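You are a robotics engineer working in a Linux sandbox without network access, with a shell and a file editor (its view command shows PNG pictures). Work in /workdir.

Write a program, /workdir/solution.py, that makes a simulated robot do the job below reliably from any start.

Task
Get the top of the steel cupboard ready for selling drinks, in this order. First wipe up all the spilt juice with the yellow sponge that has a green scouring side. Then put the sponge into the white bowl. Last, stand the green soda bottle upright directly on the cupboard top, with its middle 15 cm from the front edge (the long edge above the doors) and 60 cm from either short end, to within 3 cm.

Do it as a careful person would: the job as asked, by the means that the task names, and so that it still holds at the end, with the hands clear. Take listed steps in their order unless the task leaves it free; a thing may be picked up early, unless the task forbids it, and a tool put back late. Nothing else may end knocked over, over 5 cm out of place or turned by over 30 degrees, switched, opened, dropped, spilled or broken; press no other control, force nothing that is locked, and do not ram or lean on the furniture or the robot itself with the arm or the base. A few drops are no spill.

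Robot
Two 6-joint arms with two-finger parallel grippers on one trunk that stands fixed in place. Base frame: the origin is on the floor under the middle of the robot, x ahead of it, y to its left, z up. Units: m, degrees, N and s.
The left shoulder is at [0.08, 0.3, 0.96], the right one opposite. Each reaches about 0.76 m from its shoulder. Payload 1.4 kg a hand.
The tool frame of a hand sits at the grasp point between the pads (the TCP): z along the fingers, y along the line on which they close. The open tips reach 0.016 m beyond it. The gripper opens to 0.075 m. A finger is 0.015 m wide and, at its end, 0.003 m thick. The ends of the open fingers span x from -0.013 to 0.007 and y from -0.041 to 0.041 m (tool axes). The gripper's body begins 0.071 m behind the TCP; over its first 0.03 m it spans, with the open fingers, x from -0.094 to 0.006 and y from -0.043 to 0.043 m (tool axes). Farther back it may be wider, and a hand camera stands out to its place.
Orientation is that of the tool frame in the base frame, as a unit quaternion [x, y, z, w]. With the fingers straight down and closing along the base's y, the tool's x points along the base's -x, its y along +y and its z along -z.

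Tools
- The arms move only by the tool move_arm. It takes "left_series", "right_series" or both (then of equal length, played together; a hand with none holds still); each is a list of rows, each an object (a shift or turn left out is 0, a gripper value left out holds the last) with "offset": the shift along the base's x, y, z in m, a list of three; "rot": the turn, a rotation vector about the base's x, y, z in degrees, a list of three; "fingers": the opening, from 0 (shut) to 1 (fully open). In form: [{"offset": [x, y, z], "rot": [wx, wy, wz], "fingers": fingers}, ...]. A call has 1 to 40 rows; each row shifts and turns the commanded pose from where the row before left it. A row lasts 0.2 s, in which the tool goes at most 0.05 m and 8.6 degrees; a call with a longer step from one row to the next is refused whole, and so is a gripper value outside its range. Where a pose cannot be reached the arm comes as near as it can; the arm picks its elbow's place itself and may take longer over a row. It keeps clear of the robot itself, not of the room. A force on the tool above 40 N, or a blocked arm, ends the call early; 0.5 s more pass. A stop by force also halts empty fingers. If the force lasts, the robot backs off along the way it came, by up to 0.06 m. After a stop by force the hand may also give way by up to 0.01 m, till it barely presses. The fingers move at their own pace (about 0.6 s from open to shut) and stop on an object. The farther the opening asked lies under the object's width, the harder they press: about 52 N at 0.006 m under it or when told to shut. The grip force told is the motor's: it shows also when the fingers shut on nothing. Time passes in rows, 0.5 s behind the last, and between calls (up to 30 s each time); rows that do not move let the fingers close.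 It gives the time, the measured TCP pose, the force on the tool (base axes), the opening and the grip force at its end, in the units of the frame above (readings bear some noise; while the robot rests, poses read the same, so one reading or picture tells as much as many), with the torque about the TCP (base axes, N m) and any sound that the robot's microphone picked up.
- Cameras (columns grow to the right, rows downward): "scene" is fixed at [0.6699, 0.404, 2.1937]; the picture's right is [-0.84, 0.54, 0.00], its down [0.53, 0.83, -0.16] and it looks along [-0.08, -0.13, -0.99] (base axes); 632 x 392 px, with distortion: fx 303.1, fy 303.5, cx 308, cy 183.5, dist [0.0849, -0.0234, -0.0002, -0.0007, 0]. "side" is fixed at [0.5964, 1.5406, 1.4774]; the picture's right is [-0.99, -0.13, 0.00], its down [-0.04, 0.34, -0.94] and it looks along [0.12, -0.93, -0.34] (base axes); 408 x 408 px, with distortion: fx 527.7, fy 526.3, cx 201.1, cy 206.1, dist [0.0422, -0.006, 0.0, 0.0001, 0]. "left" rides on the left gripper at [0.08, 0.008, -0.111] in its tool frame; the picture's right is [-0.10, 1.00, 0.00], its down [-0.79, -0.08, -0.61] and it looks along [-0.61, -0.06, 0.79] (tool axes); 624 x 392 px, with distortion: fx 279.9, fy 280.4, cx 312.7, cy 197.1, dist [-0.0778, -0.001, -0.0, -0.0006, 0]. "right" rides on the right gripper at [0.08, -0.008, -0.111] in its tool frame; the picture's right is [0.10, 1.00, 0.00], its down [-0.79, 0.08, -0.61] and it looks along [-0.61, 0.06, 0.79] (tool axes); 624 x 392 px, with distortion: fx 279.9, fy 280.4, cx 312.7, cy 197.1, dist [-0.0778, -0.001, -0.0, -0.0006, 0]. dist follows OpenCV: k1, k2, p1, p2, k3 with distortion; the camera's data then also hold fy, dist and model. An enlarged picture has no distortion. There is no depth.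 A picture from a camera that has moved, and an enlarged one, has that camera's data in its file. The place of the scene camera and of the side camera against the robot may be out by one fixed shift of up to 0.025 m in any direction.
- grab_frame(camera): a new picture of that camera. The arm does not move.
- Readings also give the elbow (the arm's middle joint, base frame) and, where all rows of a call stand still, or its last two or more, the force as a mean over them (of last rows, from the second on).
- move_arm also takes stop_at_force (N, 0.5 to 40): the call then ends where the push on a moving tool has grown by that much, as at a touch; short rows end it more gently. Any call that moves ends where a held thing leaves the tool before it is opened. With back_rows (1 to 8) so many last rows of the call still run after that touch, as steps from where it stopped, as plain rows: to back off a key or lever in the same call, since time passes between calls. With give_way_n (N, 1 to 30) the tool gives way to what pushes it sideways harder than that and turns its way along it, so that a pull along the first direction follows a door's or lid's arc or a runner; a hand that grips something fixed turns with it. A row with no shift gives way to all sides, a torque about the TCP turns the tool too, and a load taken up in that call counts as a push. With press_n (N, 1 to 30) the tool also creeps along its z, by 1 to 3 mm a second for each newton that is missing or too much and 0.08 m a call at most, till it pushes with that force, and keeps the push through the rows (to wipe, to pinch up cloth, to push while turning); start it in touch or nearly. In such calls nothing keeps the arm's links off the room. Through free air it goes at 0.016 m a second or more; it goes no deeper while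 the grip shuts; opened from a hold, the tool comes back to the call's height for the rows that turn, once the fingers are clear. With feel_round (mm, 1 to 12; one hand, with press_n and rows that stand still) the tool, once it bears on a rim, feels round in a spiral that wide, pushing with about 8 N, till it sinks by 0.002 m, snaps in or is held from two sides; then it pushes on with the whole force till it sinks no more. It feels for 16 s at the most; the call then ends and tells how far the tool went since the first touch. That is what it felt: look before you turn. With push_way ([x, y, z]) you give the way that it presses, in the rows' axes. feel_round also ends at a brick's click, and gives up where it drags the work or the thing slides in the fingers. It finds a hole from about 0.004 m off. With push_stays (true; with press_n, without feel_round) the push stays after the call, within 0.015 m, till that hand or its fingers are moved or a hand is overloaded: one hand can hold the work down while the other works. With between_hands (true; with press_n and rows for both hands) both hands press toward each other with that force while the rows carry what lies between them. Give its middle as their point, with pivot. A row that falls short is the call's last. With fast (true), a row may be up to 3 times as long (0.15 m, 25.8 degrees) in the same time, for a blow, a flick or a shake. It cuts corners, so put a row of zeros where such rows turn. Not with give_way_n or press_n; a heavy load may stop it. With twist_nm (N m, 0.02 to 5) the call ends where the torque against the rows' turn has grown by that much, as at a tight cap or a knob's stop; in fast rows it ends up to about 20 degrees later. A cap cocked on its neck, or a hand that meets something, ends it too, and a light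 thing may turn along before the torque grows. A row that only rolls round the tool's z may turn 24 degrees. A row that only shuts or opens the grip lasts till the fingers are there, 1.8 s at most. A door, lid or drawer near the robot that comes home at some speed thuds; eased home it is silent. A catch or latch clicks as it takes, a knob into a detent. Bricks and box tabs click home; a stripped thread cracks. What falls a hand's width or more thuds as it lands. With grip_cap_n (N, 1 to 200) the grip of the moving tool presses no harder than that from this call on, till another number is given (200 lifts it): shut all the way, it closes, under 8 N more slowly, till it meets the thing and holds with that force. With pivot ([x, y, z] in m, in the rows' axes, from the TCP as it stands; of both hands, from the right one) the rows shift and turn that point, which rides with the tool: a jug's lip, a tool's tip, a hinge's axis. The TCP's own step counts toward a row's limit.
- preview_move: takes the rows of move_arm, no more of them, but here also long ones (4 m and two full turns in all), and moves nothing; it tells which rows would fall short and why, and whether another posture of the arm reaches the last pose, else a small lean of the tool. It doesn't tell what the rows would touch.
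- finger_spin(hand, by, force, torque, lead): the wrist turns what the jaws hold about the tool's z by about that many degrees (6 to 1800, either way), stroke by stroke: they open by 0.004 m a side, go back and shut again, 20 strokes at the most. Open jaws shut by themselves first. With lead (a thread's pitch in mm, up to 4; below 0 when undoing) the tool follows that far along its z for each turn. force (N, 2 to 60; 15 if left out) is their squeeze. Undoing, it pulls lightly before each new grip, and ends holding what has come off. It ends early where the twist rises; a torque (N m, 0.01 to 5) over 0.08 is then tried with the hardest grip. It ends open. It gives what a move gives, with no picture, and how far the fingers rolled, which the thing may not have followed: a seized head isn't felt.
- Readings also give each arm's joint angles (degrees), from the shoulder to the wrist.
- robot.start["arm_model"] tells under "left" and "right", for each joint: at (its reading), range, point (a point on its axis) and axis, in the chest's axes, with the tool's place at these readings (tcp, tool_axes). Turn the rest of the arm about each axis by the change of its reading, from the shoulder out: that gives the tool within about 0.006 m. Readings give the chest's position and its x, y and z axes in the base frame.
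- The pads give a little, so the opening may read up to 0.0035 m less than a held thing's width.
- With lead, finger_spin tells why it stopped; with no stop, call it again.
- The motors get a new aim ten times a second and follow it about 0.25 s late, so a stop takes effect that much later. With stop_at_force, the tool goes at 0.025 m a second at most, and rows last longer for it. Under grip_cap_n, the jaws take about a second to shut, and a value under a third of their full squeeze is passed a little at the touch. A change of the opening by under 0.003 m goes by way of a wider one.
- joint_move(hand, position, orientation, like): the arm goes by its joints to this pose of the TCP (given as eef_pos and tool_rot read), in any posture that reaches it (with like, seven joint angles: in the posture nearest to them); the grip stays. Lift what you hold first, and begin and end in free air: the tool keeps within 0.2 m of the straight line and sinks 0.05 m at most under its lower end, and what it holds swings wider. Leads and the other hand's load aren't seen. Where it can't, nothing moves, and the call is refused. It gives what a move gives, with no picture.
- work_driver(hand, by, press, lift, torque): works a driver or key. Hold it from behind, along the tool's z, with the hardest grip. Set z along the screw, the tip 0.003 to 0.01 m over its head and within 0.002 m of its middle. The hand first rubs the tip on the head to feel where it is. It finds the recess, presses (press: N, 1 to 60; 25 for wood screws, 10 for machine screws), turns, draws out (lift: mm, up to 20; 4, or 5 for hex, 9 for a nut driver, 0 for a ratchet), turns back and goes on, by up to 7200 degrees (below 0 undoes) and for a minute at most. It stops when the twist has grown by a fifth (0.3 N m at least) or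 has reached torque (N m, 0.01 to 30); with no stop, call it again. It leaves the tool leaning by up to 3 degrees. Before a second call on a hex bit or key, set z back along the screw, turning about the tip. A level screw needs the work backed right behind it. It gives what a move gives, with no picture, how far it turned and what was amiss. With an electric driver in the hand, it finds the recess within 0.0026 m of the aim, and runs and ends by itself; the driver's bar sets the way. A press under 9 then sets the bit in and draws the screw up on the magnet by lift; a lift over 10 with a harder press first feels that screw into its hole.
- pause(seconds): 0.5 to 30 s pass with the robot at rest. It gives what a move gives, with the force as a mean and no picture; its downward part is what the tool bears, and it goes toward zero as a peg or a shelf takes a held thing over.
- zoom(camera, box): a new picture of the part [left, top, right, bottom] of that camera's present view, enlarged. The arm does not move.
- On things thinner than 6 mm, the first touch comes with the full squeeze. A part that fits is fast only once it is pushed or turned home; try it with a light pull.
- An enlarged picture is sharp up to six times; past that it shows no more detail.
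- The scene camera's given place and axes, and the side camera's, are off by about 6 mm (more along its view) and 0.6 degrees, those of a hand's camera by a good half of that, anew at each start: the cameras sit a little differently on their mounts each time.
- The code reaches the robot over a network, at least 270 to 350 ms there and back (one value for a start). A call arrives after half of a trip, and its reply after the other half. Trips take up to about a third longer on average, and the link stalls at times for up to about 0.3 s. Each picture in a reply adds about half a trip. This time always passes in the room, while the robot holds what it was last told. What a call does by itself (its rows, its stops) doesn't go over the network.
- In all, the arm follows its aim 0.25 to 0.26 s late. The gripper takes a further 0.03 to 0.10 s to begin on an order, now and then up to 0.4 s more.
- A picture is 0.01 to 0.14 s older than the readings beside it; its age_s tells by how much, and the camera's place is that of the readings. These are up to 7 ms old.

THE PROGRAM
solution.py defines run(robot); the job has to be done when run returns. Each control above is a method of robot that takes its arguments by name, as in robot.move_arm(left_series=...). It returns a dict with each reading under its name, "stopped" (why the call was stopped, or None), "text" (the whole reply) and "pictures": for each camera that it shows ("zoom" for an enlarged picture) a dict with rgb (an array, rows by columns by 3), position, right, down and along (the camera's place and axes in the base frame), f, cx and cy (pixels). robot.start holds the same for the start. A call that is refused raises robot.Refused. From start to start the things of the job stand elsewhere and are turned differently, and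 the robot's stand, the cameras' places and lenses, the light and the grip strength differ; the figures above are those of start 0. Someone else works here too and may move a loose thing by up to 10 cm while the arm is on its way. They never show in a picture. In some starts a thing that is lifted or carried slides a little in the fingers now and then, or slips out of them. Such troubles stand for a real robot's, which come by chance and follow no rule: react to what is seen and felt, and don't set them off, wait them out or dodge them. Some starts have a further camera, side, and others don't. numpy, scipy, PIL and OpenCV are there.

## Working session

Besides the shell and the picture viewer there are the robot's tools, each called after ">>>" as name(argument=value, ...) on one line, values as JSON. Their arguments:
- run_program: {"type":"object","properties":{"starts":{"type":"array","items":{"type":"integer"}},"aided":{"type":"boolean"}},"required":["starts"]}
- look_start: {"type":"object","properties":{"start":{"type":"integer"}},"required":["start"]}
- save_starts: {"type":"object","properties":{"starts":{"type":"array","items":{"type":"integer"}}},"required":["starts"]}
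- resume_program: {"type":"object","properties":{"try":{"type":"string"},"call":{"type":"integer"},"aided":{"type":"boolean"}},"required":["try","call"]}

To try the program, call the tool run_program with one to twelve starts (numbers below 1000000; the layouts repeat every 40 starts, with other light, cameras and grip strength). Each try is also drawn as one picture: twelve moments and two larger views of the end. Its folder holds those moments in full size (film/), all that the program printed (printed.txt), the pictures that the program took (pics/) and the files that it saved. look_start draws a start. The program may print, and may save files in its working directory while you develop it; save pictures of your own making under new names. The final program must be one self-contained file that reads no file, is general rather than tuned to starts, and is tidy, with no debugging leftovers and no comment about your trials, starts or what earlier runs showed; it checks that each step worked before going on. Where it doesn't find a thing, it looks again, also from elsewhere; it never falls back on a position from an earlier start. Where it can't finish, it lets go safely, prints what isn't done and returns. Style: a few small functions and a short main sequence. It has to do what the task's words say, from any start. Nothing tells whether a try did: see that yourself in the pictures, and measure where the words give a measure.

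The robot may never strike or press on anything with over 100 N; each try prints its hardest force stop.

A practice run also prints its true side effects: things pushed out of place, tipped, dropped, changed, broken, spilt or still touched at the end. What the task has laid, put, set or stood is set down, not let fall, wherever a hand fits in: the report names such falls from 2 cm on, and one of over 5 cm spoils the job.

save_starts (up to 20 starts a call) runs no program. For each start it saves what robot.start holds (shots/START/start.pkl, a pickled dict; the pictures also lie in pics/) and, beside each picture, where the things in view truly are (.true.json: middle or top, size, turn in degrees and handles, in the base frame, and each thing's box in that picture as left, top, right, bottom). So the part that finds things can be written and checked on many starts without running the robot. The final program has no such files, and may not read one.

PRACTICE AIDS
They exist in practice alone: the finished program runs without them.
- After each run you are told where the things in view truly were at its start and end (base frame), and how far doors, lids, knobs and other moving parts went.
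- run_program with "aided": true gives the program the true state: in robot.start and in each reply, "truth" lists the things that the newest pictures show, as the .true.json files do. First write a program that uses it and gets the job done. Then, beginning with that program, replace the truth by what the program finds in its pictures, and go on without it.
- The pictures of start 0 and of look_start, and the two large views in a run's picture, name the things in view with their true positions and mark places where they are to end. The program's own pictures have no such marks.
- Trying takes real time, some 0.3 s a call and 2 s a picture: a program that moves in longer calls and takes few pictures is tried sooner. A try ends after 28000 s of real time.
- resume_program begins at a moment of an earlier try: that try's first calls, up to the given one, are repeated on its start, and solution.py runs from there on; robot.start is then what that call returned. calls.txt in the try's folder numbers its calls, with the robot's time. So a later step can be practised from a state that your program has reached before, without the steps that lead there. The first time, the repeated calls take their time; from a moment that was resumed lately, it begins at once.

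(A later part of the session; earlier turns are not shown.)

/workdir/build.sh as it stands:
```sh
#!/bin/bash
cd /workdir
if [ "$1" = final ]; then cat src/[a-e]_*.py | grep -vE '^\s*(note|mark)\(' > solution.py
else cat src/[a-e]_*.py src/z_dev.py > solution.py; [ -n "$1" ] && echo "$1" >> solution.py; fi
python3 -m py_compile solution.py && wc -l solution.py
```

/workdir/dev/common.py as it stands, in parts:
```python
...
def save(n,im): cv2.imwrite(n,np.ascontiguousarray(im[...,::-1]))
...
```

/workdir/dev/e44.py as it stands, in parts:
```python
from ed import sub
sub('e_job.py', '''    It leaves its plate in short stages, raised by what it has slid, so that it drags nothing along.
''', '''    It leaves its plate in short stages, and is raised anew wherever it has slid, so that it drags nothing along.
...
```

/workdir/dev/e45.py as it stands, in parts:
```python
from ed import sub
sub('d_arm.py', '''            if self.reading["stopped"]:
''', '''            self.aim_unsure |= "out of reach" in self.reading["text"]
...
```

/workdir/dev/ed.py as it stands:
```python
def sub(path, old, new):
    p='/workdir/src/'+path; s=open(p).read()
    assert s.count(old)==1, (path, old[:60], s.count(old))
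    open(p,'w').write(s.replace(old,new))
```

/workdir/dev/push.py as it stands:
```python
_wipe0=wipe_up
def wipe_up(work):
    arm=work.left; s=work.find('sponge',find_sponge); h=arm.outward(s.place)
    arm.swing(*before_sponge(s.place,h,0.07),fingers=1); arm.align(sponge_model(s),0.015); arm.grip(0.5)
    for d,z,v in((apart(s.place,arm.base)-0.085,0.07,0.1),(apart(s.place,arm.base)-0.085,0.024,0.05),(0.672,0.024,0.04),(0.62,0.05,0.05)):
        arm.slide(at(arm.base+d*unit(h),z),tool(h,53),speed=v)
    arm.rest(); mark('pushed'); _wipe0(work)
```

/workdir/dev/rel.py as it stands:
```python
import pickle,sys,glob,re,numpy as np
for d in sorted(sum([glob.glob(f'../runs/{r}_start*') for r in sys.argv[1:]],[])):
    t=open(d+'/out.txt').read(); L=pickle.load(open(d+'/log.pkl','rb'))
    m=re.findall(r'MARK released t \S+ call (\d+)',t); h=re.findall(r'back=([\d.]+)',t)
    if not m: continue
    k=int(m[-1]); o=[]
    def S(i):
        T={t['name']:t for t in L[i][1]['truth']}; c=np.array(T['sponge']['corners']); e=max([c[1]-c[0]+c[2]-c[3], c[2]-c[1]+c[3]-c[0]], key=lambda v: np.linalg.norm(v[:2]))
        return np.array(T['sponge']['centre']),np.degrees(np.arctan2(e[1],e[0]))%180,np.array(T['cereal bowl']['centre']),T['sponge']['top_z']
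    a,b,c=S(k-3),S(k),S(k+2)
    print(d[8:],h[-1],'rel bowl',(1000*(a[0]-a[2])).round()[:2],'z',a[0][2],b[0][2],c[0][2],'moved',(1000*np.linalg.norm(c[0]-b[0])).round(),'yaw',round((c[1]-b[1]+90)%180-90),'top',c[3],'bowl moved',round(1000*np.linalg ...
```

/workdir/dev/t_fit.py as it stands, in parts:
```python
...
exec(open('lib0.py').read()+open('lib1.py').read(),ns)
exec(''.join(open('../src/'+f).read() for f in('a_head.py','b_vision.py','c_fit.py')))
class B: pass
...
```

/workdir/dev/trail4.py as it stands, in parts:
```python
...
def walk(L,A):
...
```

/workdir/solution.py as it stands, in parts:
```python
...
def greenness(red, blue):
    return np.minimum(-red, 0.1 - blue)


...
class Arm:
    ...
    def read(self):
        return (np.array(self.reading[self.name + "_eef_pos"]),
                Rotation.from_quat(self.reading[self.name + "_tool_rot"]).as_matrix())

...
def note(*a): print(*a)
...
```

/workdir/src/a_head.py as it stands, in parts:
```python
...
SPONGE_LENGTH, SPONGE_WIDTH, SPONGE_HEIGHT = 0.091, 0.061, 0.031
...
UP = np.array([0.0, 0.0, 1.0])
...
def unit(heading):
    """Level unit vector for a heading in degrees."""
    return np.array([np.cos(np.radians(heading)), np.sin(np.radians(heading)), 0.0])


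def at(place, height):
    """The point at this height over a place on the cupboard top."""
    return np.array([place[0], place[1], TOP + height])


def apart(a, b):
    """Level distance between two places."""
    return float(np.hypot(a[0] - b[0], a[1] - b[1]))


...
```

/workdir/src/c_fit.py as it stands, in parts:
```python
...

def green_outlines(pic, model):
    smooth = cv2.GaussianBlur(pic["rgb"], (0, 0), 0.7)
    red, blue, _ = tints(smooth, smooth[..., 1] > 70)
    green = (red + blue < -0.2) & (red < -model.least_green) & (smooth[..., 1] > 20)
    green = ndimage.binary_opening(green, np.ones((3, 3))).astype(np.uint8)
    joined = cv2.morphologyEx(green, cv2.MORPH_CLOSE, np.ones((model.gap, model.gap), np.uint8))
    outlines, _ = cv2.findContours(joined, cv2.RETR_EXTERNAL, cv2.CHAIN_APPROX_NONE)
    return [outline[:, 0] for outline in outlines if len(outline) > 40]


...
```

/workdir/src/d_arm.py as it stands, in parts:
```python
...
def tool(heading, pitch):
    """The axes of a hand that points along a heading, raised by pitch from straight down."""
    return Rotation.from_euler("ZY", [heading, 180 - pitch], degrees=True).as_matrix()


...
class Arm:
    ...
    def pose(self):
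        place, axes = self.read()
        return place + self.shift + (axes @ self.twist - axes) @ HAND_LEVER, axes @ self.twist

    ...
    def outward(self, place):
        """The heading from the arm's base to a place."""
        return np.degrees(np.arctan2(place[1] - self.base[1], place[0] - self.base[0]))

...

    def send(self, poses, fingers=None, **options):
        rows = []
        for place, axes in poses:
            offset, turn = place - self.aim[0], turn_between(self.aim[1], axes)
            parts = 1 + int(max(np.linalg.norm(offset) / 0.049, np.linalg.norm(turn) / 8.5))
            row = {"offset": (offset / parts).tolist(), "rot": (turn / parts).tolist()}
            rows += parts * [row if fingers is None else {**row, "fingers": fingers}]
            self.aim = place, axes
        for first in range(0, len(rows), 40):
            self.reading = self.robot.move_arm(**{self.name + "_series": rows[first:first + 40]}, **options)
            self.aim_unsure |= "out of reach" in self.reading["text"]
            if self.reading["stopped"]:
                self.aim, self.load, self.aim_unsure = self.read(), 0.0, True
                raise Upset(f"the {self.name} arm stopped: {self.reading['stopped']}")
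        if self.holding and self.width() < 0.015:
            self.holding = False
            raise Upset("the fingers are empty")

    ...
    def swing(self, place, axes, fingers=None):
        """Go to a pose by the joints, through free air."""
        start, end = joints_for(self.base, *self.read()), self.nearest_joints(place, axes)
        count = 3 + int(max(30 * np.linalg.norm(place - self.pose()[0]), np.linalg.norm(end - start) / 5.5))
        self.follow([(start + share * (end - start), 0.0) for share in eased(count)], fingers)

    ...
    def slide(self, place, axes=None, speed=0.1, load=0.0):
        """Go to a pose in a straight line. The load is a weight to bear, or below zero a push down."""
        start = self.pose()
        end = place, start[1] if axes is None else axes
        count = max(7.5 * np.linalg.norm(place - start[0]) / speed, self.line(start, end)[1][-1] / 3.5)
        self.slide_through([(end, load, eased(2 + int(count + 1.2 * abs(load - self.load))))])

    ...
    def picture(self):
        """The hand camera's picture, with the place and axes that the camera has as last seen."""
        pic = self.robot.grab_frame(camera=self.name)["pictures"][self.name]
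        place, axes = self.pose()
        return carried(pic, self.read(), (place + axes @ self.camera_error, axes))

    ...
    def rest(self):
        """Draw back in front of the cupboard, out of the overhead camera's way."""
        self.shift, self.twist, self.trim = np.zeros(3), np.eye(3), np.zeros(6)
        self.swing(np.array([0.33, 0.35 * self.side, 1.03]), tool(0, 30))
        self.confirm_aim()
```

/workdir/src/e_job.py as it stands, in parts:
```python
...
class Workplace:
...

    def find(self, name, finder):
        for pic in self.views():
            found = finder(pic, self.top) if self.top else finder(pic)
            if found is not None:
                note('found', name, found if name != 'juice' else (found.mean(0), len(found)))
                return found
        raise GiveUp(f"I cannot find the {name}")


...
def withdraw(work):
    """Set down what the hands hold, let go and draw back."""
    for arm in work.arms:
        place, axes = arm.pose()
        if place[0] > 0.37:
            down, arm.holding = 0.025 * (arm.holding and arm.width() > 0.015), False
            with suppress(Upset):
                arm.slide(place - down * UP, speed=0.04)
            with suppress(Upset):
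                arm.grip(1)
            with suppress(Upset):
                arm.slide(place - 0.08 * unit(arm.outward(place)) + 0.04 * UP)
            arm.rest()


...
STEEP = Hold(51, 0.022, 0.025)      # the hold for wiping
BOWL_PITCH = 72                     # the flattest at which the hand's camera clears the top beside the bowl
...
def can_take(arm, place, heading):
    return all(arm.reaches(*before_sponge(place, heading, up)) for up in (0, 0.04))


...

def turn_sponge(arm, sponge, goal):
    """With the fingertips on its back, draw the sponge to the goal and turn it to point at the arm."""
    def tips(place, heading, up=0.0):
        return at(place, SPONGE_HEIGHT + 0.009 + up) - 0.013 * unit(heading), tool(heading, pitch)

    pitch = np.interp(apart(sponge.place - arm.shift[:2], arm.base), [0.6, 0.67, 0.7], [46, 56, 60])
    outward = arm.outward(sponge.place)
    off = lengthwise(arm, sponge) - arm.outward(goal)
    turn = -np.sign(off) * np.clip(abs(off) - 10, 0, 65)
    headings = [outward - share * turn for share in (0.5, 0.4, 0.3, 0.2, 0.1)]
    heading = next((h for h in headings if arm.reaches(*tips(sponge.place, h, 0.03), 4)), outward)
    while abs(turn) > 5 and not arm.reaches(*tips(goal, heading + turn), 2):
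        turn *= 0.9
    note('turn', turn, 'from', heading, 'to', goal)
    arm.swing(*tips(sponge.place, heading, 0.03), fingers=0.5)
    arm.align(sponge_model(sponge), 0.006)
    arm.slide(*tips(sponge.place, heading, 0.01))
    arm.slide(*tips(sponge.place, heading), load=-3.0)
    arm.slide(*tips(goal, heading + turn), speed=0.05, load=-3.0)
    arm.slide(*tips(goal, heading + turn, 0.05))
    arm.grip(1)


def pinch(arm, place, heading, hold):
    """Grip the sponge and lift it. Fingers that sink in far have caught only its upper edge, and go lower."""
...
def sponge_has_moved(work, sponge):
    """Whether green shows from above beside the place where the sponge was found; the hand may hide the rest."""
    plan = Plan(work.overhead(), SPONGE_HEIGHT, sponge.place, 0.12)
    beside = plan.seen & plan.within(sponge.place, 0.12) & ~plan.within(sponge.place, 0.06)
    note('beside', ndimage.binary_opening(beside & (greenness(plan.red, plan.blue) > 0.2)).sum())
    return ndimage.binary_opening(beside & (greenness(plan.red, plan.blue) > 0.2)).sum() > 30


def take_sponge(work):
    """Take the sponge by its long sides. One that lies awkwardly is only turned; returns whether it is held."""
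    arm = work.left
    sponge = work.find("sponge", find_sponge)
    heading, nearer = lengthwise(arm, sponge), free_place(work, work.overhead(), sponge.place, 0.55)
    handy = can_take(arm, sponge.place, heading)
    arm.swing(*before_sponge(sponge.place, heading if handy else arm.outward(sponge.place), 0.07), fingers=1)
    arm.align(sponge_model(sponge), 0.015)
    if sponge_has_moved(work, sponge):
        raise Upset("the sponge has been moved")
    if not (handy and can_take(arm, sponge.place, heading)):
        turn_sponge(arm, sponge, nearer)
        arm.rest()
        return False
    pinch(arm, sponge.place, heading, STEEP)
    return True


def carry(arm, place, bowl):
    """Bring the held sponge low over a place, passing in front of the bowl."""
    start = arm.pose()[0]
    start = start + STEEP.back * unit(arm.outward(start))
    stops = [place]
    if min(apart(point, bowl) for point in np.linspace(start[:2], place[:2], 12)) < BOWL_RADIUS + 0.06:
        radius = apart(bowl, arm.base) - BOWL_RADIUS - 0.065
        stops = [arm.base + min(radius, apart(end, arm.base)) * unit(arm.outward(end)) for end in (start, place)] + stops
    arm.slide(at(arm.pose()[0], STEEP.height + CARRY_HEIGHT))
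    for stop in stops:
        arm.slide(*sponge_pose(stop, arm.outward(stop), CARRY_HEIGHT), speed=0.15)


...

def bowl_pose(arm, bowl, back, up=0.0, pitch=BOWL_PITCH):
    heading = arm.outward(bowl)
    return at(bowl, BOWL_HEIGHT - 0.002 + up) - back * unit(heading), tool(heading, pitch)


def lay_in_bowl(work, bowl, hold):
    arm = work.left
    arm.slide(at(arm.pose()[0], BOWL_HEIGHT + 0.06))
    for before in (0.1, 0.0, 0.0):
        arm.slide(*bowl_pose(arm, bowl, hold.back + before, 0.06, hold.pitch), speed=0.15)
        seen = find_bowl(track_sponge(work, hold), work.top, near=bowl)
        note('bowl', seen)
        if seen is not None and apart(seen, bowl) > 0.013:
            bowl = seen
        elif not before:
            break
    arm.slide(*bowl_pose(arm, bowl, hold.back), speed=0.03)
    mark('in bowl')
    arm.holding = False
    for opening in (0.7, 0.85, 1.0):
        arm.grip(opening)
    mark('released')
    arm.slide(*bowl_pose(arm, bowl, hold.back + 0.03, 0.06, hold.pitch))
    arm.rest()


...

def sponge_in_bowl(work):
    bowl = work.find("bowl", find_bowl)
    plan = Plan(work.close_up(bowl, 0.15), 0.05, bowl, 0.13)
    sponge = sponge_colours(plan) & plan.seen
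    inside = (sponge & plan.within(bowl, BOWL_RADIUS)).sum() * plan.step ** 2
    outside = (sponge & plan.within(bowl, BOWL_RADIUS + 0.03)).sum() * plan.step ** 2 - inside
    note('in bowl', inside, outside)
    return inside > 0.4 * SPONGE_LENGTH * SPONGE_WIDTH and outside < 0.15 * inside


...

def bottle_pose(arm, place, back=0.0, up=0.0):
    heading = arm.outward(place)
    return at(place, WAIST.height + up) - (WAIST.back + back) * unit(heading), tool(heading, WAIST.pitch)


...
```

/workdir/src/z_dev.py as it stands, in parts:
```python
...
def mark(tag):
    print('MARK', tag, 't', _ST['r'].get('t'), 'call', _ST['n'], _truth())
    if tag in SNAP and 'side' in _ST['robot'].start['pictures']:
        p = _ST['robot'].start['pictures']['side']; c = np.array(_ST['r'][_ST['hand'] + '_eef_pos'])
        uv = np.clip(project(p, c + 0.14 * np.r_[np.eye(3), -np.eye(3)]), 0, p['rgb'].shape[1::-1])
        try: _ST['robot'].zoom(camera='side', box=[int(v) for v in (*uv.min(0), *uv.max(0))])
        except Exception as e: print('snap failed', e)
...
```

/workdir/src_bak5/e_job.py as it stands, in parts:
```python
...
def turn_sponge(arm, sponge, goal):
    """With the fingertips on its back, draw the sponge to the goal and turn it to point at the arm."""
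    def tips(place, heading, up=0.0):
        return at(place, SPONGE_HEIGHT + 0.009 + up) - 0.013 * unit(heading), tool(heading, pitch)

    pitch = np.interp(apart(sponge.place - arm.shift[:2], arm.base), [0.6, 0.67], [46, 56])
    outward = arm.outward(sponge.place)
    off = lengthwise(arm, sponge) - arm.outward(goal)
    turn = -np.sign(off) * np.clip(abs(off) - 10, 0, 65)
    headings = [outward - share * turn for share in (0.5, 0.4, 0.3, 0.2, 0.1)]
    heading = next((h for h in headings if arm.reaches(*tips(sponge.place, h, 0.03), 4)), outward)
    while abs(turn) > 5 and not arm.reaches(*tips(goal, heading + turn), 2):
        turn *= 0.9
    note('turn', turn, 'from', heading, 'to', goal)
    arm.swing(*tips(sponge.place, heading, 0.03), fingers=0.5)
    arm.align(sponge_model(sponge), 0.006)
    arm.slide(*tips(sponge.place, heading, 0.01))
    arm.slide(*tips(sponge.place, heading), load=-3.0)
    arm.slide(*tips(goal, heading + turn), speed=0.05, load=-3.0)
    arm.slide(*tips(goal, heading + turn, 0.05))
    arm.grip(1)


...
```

```bash
cd /workdir/runs; grep -v 'fit\|aligned' 051_start3011/out.txt | cut -c1-200 | sed -n 4,24p; python3 - <<'E'
from PIL import Image
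import glob
ims=[]
for s in(3015,3019,3011):
    f=sorted(glob.glob(f'051_start{s}/pics/*_left.png')); ims.append(Image.open(f[-2]).resize((416,261)))
for s in(3015,3019,3011):
    f=sorted(glob.glob(f'051_start{s}/pics/*_scene.png')); ims.append(Image.open(f[-1]).resize((416,261)))
im=Image.new('RGB',(1248,522))
for k,i in enumerate(ims): im.paste(i,(416*(k%3),261*(k//3)))
im.save('/workdir/dev/v.png')
E
```

```text
  move right rows 7 load 0.0 at [ 0.3758 -0.2975  0.9653] err [-1.5  0.4  0.9] dq [ 0.1 -0.  -0.1  0.5 -0.  -0. ] w 0.0748
  move right rows 12 load 0.0 at [ 0.33   -0.3493  1.0304] err [-0.   0.7  0.4] dq [ 0.2 -0.4  0.3 -0.3  0.1 -0. ] w 0.0748
found cupboard top Top(front=np.float64(0.45018527715910495), middle=np.float64(0.10100000000000076))
found sponge Sponge(place=array([0.6922, 0.2988]), heading=73.61045837402344)
  move left rows 16 load 0.0 at [0.6429 0.2994 0.995 ] err [0.7 0.5 0. ] dq [ 0.1  0.   0.1 -0.3  0.2  0.1] w 0.075
  move left rows 8 load 0.0 at [0.6065 0.2983 0.9671] err [-0.8 -0.7 -2.9] dq [-0.   0.2  0.1  0.1  0.1 -0.2] w 0.0381
  move left rows 8 load 0.0 at [0.6062 0.2991 0.9223] err [-1.   0.1 -1.7] dq [ 0.  -0.1  0.5 -0.5  0.1  0.3] w 0.0381
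  move left rows 25 load 0.0 at [0.7283 0.2994 0.9244] err [-0.7  0.7  0.4] dq [ 0.1 -0.5  1.  -0.4  0.  -0.1] w 0.037
  move left rows 12 load 0.0 at [0.679  0.2973 0.9451] err [-0.9 -1.5 -4.9] dq [-0.1  0.2  0.5 -0.3  0.   0.1] w 0.037
  move left rows 19 load 0.0 at [0.328  0.3496 1.0305] err [-2.  -0.4  0.5] dq [ 0.1 -0.5  0.3  0.1  0.2  0.1] w 0.037
MARK pushed t 36.9 call 14 sponge [0.78, 0.306, 0.916] yaw 90 | soda b [0.57, -0.15, 1.02] foot 0.904 | cereal [0.75, 0.042, 0.934]
found juice (array([0.6045, 0.0674]), 1208)
found sponge Sponge(place=array([0.7842, 0.306 ]), heading=90.0)
bowl score 0.5
  move left rows 23 load 0.0 at [0.7039 0.3045 0.996 ] err [ 2.7 -0.8  1. ] dq [-0.  -0.2  0.7 -1.3  0.2 -0.1] w 0.0751
beside 0
turn -65.0 from 0.47469454305733155 to [0.6102 0.303 ]
  move left rows 5 load 0.0 at [0.7436 0.305  0.9758] err [ 1.4 -0.6  5.7] dq [-0.1 -0.  -0.7 -0.  -0.  -0. ] w 0.0384
  move left rows 6 load 0.0 at [0.7515 0.3072 0.9464] err [ 2.4  1.5 -3.6] dq [ 0.2  0.1  0.9 -1.6  0.2  0.2] w 0.0384
  move left rows 9 load -3.0 at [0.7523 0.3049 0.9398] err [ 0.2 -0.8 -0.2] dq [-0.  -0.5  1.2 -0.9  0.1 -0.1] w 0.0384
  move left rows 39 load -3.0 at [0.5985 0.3186 0.9224] err [ -6.3   4.  -17.7] dq [ 0.1  1.1  0.7  1.2 -1.8  0.1] w 0.037
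```

View /workdir/dev/v.png

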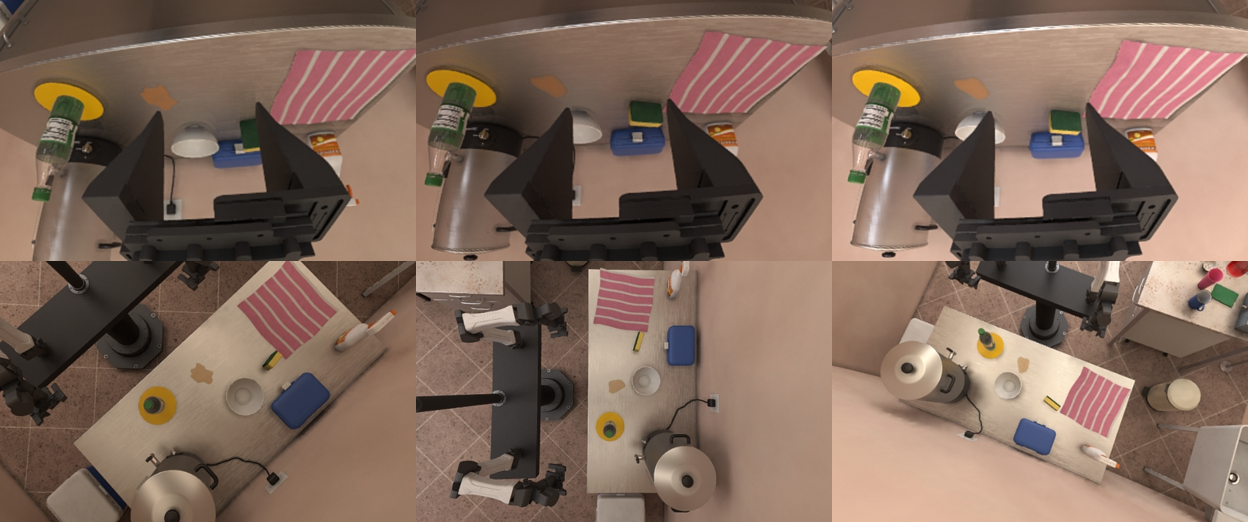

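```bash
cd /workdir/dev; python3 - <<'E'
from ed import sub
sub('e_job.py','[0.6, 0.67, 0.7], [46, 56, 60])','[0.6, 0.67], [46, 56])')
sub('e_job.py','''def turn_sponge(''','''def draw_nearer(arm, sponge):
    """Draw a far sponge nearer with the shut fingers. The hand lies on its side, and so reaches past the middle."""
    heading = arm.outward(sponge.place)
    axes = tool(heading, 62) @ Rotation.from_euler("z", 90, degrees=True).as_matrix()
    far, near = (at(sponge.place, SPONGE_HEIGHT + 0.008) - back * unit(heading) for back in (0.005, 0.085))
    arm.swing(near + 0.07 * UP, axes, fingers=0)
    arm.slide(far + 0.02 * UP, axes)
    arm.slide(far, axes, load=-3.0)
    mark('on it')
    arm.slide(near, axes, speed=0.05, load=-3.0)
    mark('drawn')
    arm.slide(near + 0.07 * UP, axes)


def turn_sponge(''')
sub('e_job.py','''    if not (handy and can_take(arm, sponge.place, heading)):
        turn_sponge(arm, sponge, nearer)
        arm.rest()
        return False
    pinch(arm, sponge.place, heading, STEEP)
    return True
''','''    if handy and can_take(arm, sponge.place, heading):
        pinch(arm, sponge.place, heading, STEEP)
        return True
    if apart(sponge.place - arm.shift[:2], arm.base) > 0.68:
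        draw_nearer(arm, sponge)
    else:
        turn_sponge(arm, sponge, nearer)
    arm.rest()
    return False
''')
sub('e_job.py','One that lies awkwardly is only turned;','One that lies awkwardly is only shifted;')
E
cd ..; ./build.sh "$(cat dev/push.py)"
```

```text
1149 solution.py
```

>>> run_program(starts=[3015,3019,3011], aided=true)

```text
start 3015: the program ran to its end; ended at 267 s after 121 calls; force stops 0; side effects: none; picture: runs/052_start3015/film.png
truly, at the start (base frame, m): sponge middle [0.722, 0.347, 0.916]; cereal bowl middle [0.786, 0.181, 0.934], turned 86.0 degrees; soda bottle middle [0.57, -0.1, 1.02], turned 0.0 degrees; steel cupboard top top [0.742, 0.15, 0.9], turned -90.0 degrees; plastic plate middle [0.57, -0.1, 0.906], turned 0.0 degrees; lid middle [0.57, -0.1, 1.132], turned 0.0 degrees; urn tap lever middle [0.703, -0.23, 1.073], turned to 0.0 degrees (shut 0.0, open 60.0); dish cloth middle [0.651, 0.569, 0.901]; urn heat dial middle [0.75, -0.17, 0.951], turned to 180.0 degrees (shut 180.0, open 0.0); left steel cupboard sliding door middle [0.492, 0.416, 0.528], slid to 0.0 (shut 0.0, open 0.44); right steel cupboard sliding door middle [0.514, -0.116, 0.528], slid to 0.0 (shut 0.0, open 0.44)
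truly, at the end (base frame, m): sponge middle [0.783, 0.184, 0.941]; cereal bowl middle [0.785, 0.181, 0.934], turned 85.0 degrees; soda bottle middle [0.591, 0.153, 1.016], turned 28.0 degrees; steel cupboard top top [0.742, 0.15, 0.9], turned -90.0 degrees; lid middle [0.591, 0.153, 1.128], turned 28.0 degrees; plastic plate middle [0.57, -0.1, 0.906], turned 0.0 degrees; urn tap lever middle [0.703, -0.23, 1.073], turned to 0.0 degrees (shut 0.0, open 60.0); dish cloth middle [0.651, 0.569, 0.901]
truly, parts that move: urn tap lever turns from 0 (shut) to 60 (open) degrees: 0 at the start, 0 to 0 on the way, 0 at the end; urn heat dial turns from 180 (shut) to 0 (open) degrees: 180 at the start, 180 to 180 on the way, 180 at the end; left steel cupboard sliding door slides from 0 (shut) to 440 (open) mm: 0 at the start, 0 to 0 on the way, 0 at the end; right steel cupboard sliding door slides from 0 (shut) to 440 (open) mm: 0 at the start, 0 to 0 on the way, 0 at the end; lunch box clip turns from 0 (shut) to 95 (open) degrees: 0 at the start, 0 to 0 on the way, 0 at the end; lunch box lid turns from 0 (shut) to 105 (open) degrees: -0 at the start, -0 to -0 on the way, -0 at the end; spray bottle trigger turns from 0 (shut) to 20 (open) degrees: -0 at the start, -0 to -0 on the way, -0 at the end
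The job is done.

start 3019: the program ran to its end; ended at 253 s after 113 calls; force stops 0; side effects: none; picture: runs/052_start3019/film.png
truly, at the start (base frame, m): sponge middle [0.713, 0.298, 0.916]; cereal bowl middle [0.759, 0.094, 0.934], turned -86.0 degrees; soda bottle middle [0.57, -0.15, 1.02], turned 0.0 degrees; steel cupboard top top [0.742, 0.1, 0.9], turned -90.0 degrees; plastic plate middle [0.57, -0.15, 0.906], turned 0.0 degrees; dish cloth middle [0.651, 0.519, 0.901]; lid middle [0.57, -0.15, 1.132], turned 0.0 degrees; urn tap lever middle [0.703, -0.28, 1.073], turned to 0.0 degrees (shut 0.0, open 60.0); urn heat dial middle [0.75, -0.22, 0.951], turned to 180.0 degrees (shut 180.0, open 0.0); left steel cupboard sliding door middle [0.492, 0.366, 0.528], slid to 0.0 (shut 0.0, open 0.44); right steel cupboard sliding door middle [0.514, -0.166, 0.528], slid to 0.0 (shut 0.0, open 0.44)
truly, at the end (base frame, m): sponge middle [0.757, 0.096, 0.94]; cereal bowl middle [0.756, 0.095, 0.934], turned -81.0 degrees; soda bottle middle [0.596, 0.098, 1.016], turned 20.0 degrees; steel cupboard top top [0.742, 0.1, 0.9], turned -90.0 degrees; plastic plate middle [0.57, -0.15, 0.906], turned 0.0 degrees; lid middle [0.596, 0.098, 1.128], turned 20.0 degrees; urn tap lever middle [0.703, -0.28, 1.073], turned to 0.0 degrees (shut 0.0, open 60.0); dish cloth middle [0.651, 0.519, 0.901]
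truly, parts that move: urn tap lever turns from 0 (shut) to 60 (open) degrees: 0 at the start, 0 to 0 on the way, 0 at the end; urn heat dial turns from 180 (shut) to 0 (open) degrees: 180 at the start, 180 to 180 on the way, 180 at the end; left steel cupboard sliding door slides from 0 (shut) to 440 (open) mm: 0 at the start, 0 to 0 on the way, 0 at the end; right steel cupboard sliding door slides from 0 (shut) to 440 (open) mm: 0 at the start, 0 to 0 on the way, 0 at the end; lunch box clip turns from 0 (shut) to 95 (open) degrees: 0 at the start, 0 to 0 on the way, 0 at the end; lunch box lid turns from 0 (shut) to 105 (open) degrees: -0 at the start, -0 to -0 on the way, -0 at the end; spray bottle trigger turns from 0 (shut) to 20 (open) degrees: -0 at the start, -0 to -0 on the way, -0 at the end
The job is done.

start 3011: the program ran to its end; ended at 259 s after 119 calls; force stops 0; side effects: none; picture: runs/052_start3011/film.png
truly, at the start (base frame, m): sponge middle [0.688, 0.298, 0.916]; cereal bowl middle [0.75, 0.042, 0.934], turned -78.0 degrees; soda bottle middle [0.57, -0.15, 1.02], turned 0.0 degrees; steel cupboard top top [0.742, 0.1, 0.9], turned -90.0 degrees; plastic plate middle [0.57, -0.15, 0.906], turned 0.0 degrees; dish cloth middle [0.651, 0.519, 0.901]; lid middle [0.57, -0.15, 1.132], turned 0.0 degrees; urn tap lever middle [0.703, -0.28, 1.073], turned to 0.0 degrees (shut 0.0, open 60.0); urn heat dial middle [0.75, -0.22, 0.951], turned to 180.0 degrees (shut 180.0, open 0.0); left steel cupboard sliding door middle [0.492, 0.366, 0.528], slid to 0.0 (shut 0.0, open 0.44); right steel cupboard sliding door middle [0.514, -0.166, 0.528], slid to 0.0 (shut 0.0, open 0.44)
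truly, at the end (base frame, m): sponge middle [0.748, 0.043, 0.941]; cereal bowl middle [0.749, 0.043, 0.934], turned -76.0 degrees; soda bottle middle [0.594, 0.1, 1.016], turned 21.0 degrees; steel cupboard top top [0.742, 0.1, 0.9], turned -90.0 degrees; plastic plate middle [0.57, -0.15, 0.906], turned 0.0 degrees; lid middle [0.594, 0.1, 1.128], turned 21.0 degrees; urn tap lever middle [0.703, -0.28, 1.073], turned to 0.0 degrees (shut 0.0, open 60.0); dish cloth middle [0.651, 0.519, 0.901]
truly, parts that move: urn tap lever turns from 0 (shut) to 60 (open) degrees: 0 at the start, 0 to 0 on the way, 0 at the end; urn heat dial turns from 180 (shut) to 0 (open) degrees: 180 at the start, 180 to 180 on the way, 180 at the end; left steel cupboard sliding door slides from 0 (shut) to 440 (open) mm: 0 at the start, 0 to 0 on the way, 0 at the end; right steel cupboard sliding door slides from 0 (shut) to 440 (open) mm: 0 at the start, 0 to 0 on the way, 0 at the end; lunch box clip turns from 0 (shut) to 95 (open) degrees: 0 at the start, 0 to 0 on the way, 0 at the end; lunch box lid turns from 0 (shut) to 105 (open) degrees: -0 at the start, -0 to -0 on the way, -0 at the end; spray bottle trigger turns from 0 (shut) to 20 (open) degrees: -0 at the start, -0 to -0 on the way, -0 at the end
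The job is done.
```

```bash
cd /workdir/dev; python3 sum.py 052; grep -hE 'MARK (pushed|on it|drawn)|^turn|^found sponge' ../runs/052*/out.txt | cut -c1-90; python3 rel.py 049 052 | awk '{print $1,$2,$5,$6,$7,$(NF-8),$(NF-7),$(NF-6),$(NF-5)}' | tr '\n' ';'
```

```text
052:3011 TURN p42 W0 h24 p50 (1,59) (1,41) B253 s0 s0 s0 s0 s0 t1 B3
052:3015 p44 W0 h24 p46 (4,49) (3,41) B257 s0 s0 s0 s0 s0 B81 t1 B3
052:3019 TURN p48 W0 h24 p48 (3,61) (1,40) B253 s0 s0 s0 s0 s0 B6
found sponge Sponge(place=array([0.6922, 0.2988]), heading=73.61045837402344)
MARK pushed t 36.7 call 14 sponge [0.78, 0.306, 0.916] yaw 90 | soda b [0.57, -0.15, 1.02]
found sponge Sponge(place=array([0.7842, 0.307 ]), heading=90.0)
MARK on it t 56.8 call 23 sponge [0.781, 0.306, 0.916] yaw 90 | soda b [0.57, -0.15, 1.02]
MARK drawn t 61.0 call 24 sponge [0.704, 0.306, 0.916] yaw 88 | soda b [0.57, -0.15, 1.02]
found sponge Sponge(place=array([0.7032, 0.307 ]), heading=90.0)
turn -65.0 from 20.123546160684583 to [0.6102 0.305 ]
found sponge Sponge(place=array([0.6125, 0.3112]), heading=27.64597511291504)
found sponge Sponge(place=array([0.7077, 0.3678]), heading=180.0)
MARK pushed t 36.2 call 14 sponge [0.803, 0.36, 0.916] yaw 0 | soda b [0.57, -0.1, 1.02] f
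found sponge Sponge(place=array([0.7897, 0.3798]), heading=180.0)
MARK on it t 56.6 call 23 sponge [0.805, 0.36, 0.916] yaw 0 | soda b [0.57, -0.1, 1.02] fo
MARK drawn t 61.0 call 24 sponge [0.748, 0.356, 0.917] yaw 180 | soda b [0.57, -0.1, 1.02]
found sponge Sponge(place=array([0.7267, 0.3758]), heading=180.0)
found sponge Sponge(place=array([0.7244, 0.3099]), heading=77.90524291992188)
MARK pushed t 36.5 call 14 sponge [0.769, 0.304, 0.916] yaw 90 | soda b [0.57, -0.15, 1.02
found sponge Sponge(place=array([0.7807, 0.315 ]), heading=90.0)
MARK on it t 56.2 call 23 sponge [0.77, 0.304, 0.916] yaw 90 | soda b [0.57, -0.15, 1.02] 
MARK drawn t 59.8 call 24 sponge [0.694, 0.303, 0.916] yaw 89 | soda b [0.57, -0.15, 1.02]
found sponge Sponge(place=array([0.6997, 0.315 ]), heading=90.0)
turn -65.0 from 27.343291728138826 to [0.6087 0.314 ]
found sponge Sponge(place=array([0.6071, 0.3183]), heading=25.559965133666992)
049_start2007 0.024 [-1. 1.] z moved 0.0 yaw 0;049_start3000 0.024 [-5. -1.] z moved 0.0 yaw 0;049_start3012 0.024 [1. 0.] z moved 0.0 yaw 0;049_start3022 0.039 [-16. 7.] z moved 0.0 yaw 0;049_start3031 0.034 [-5. 4.] z moved 0.0 yaw 0;049_start3033 0.024 [-2. 2.] z moved 0.0 yaw 0;049_start3039 0.024 [0. 1.] z moved 0.0 yaw 0;049_start3044 0.024 [0. 1.] z moved 0.0 yaw 0;049_start3051 0.024 [-1. 3.] z moved 0.0 yaw 0;049_start3053 0.024 [-3. 0.] z moved 1.0 yaw -1;049_start3069 0.039 [-11. 1.] z moved 0.0 yaw 0;049_start3090 0.034 [-7. 1.] z moved 0.0 yaw 0;052_start3011 0.024 [1. 0.] z moved 0.0 yaw 0;052_start3015 0.024 [-1. 4.] z moved 0.0 yaw 0;052_start3019 0.024 [3. 1.] z moved 0.0 yaw 0;
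```

```bash
cd /workdir; python3 - <<'E'
import sys; sys.path.insert(0,'dev')
import os; os.chdir('dev')
from ed import sub
sub('e_job.py',"""    note('beside', ndimage.binary_opening(beside & (greenness(plan.red, plan.blue) > 0.2)).sum())
""","")
E
rm -rf src_bak6; cp -r src src_bak6; ./build.sh final; python3 -m pyflakes solution.py 2>&1 | head; awk 'length>120{print FILENAME": "FNR": "length}' solution.py; grep -nE 'note\(|mark\(|truth|open\(|pickle|debug|start [0-9]' solution.py; python3 - <<'E'
import ast,re
s=open('/workdir/solution.py').read(); t=ast.parse(s)
names=[n.name for n in ast.walk(t) if isinstance(n,(ast.FunctionDef,ast.ClassDef))]
for n in t.body:
    if isinstance(n,ast.Assign):
        for x in ast.walk(n.targets[0]):
            if isinstance(x,ast.Name): names.append(x.id)
print('unused',[n for n in names if len(re.findall(r'\b'+n+r'\b',s))<2])
for f in ast.walk(t):
    if isinstance(f,ast.FunctionDef):
        st={x.id for x in ast.walk(f) if isinstance(x,ast.Name) and isinstance(x.ctx,ast.Store)}|{a.arg for a in f.args.args}
        ld={x.id for x in ast.walk(f) if isinstance(x,ast.Name) and isinstance(x.ctx,ast.Load)}
        if st-ld-{'_'}: print(f.name,st-ld-{'_'})
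print(sorted(((f.end_lineno-f.lineno+1,f.name) for f in ast.walk(t) if isinstance(f,ast.FunctionDef)),reverse=True)[:8])
E
```

```text
1066 solution.py
python3.13: No module named pyflakes
solution.py: 799: 121
unused []
withdraw {'axes'}
[(33, 'fit_hand'), (27, 'find_top'), (26, 'move_bottle'), (25, 'stow_sponge'), (24, 'wipe'), (22, 'find_bowl'), (20, 'turn_sponge'), (19, 'wipe_up')]
```

```bash
cd /workdir/dev; python3 - <<'E'
from ed import sub
sub('e_job.py',"""        place, axes = arm.pose()
        if place[0] > 0.37:""","""        place = arm.pose()[0]
        if place[0] > 0.37:""")
sub('e_job.py',"""        stops = [arm.base + min(radius, apart(end, arm.base)) * unit(arm.outward(end)) for end in (start, place)] + stops
""","""        stops[:0] = [arm.base + min(radius, apart(end, arm.base)) * unit(arm.outward(end)) for end in (start, place)]
""")
sub('e_job.py','''def sponge_in_bowl(work):
''','''def sponge_in_bowl(work):
    """Whether a close-up shows the sponge inside the bowl's rim, and next to nothing of it outside."""
''')
sub('e_job.py','''def lay_in_bowl(work, bowl, hold):
''','''def lay_in_bowl(work, bowl, hold):
    """Bring the sponge over the bowl, as seen from above, lower it in and let go gently."""
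''')
sub('e_job.py','''def bowl_pose(arm, bowl, back, up=0.0, pitch=BOWL_PITCH):
''','''def bowl_pose(arm, bowl, back, up=0.0, pitch=BOWL_PITCH):
    """The hand's pose at the height of the rim, so far back from the bowl's middle."""
''')
sub('e_job.py','''def bottle_pose(arm, place, back=0.0, up=0.0):
''','''def bottle_pose(arm, place, back=0.0, up=0.0):
    """The hand's pose at the waist of a bottle that stands at a place, or so far back and up from it."""
''')
sub('e_job.py','''    def find(self, name, finder):
''','''    def find(self, name, finder):
        """What a finder makes of the first view that shows the thing."""
''')
sub('d_arm.py','''    def send(self, poses, fingers=None, **options):
''','''    def send(self, poses, fingers=None, **options):
        """Command these aims one after the other; a stop or a lost hold is an upset."""
''')
sub('c_fit.py','''def green_outlines(pic, model):
''','''def green_outlines(pic, model):
    """The outlines of the green patches in a hand camera's picture."""
''')
E
cd ..; ./build.sh final; awk 'length>120{print FILENAME": "FNR": "length}' solution.py; md5sum solution.py
```

```text
1073 solution.py
3d864073aaefb92bbb5d6db3a0cbcf64  solution.py
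```

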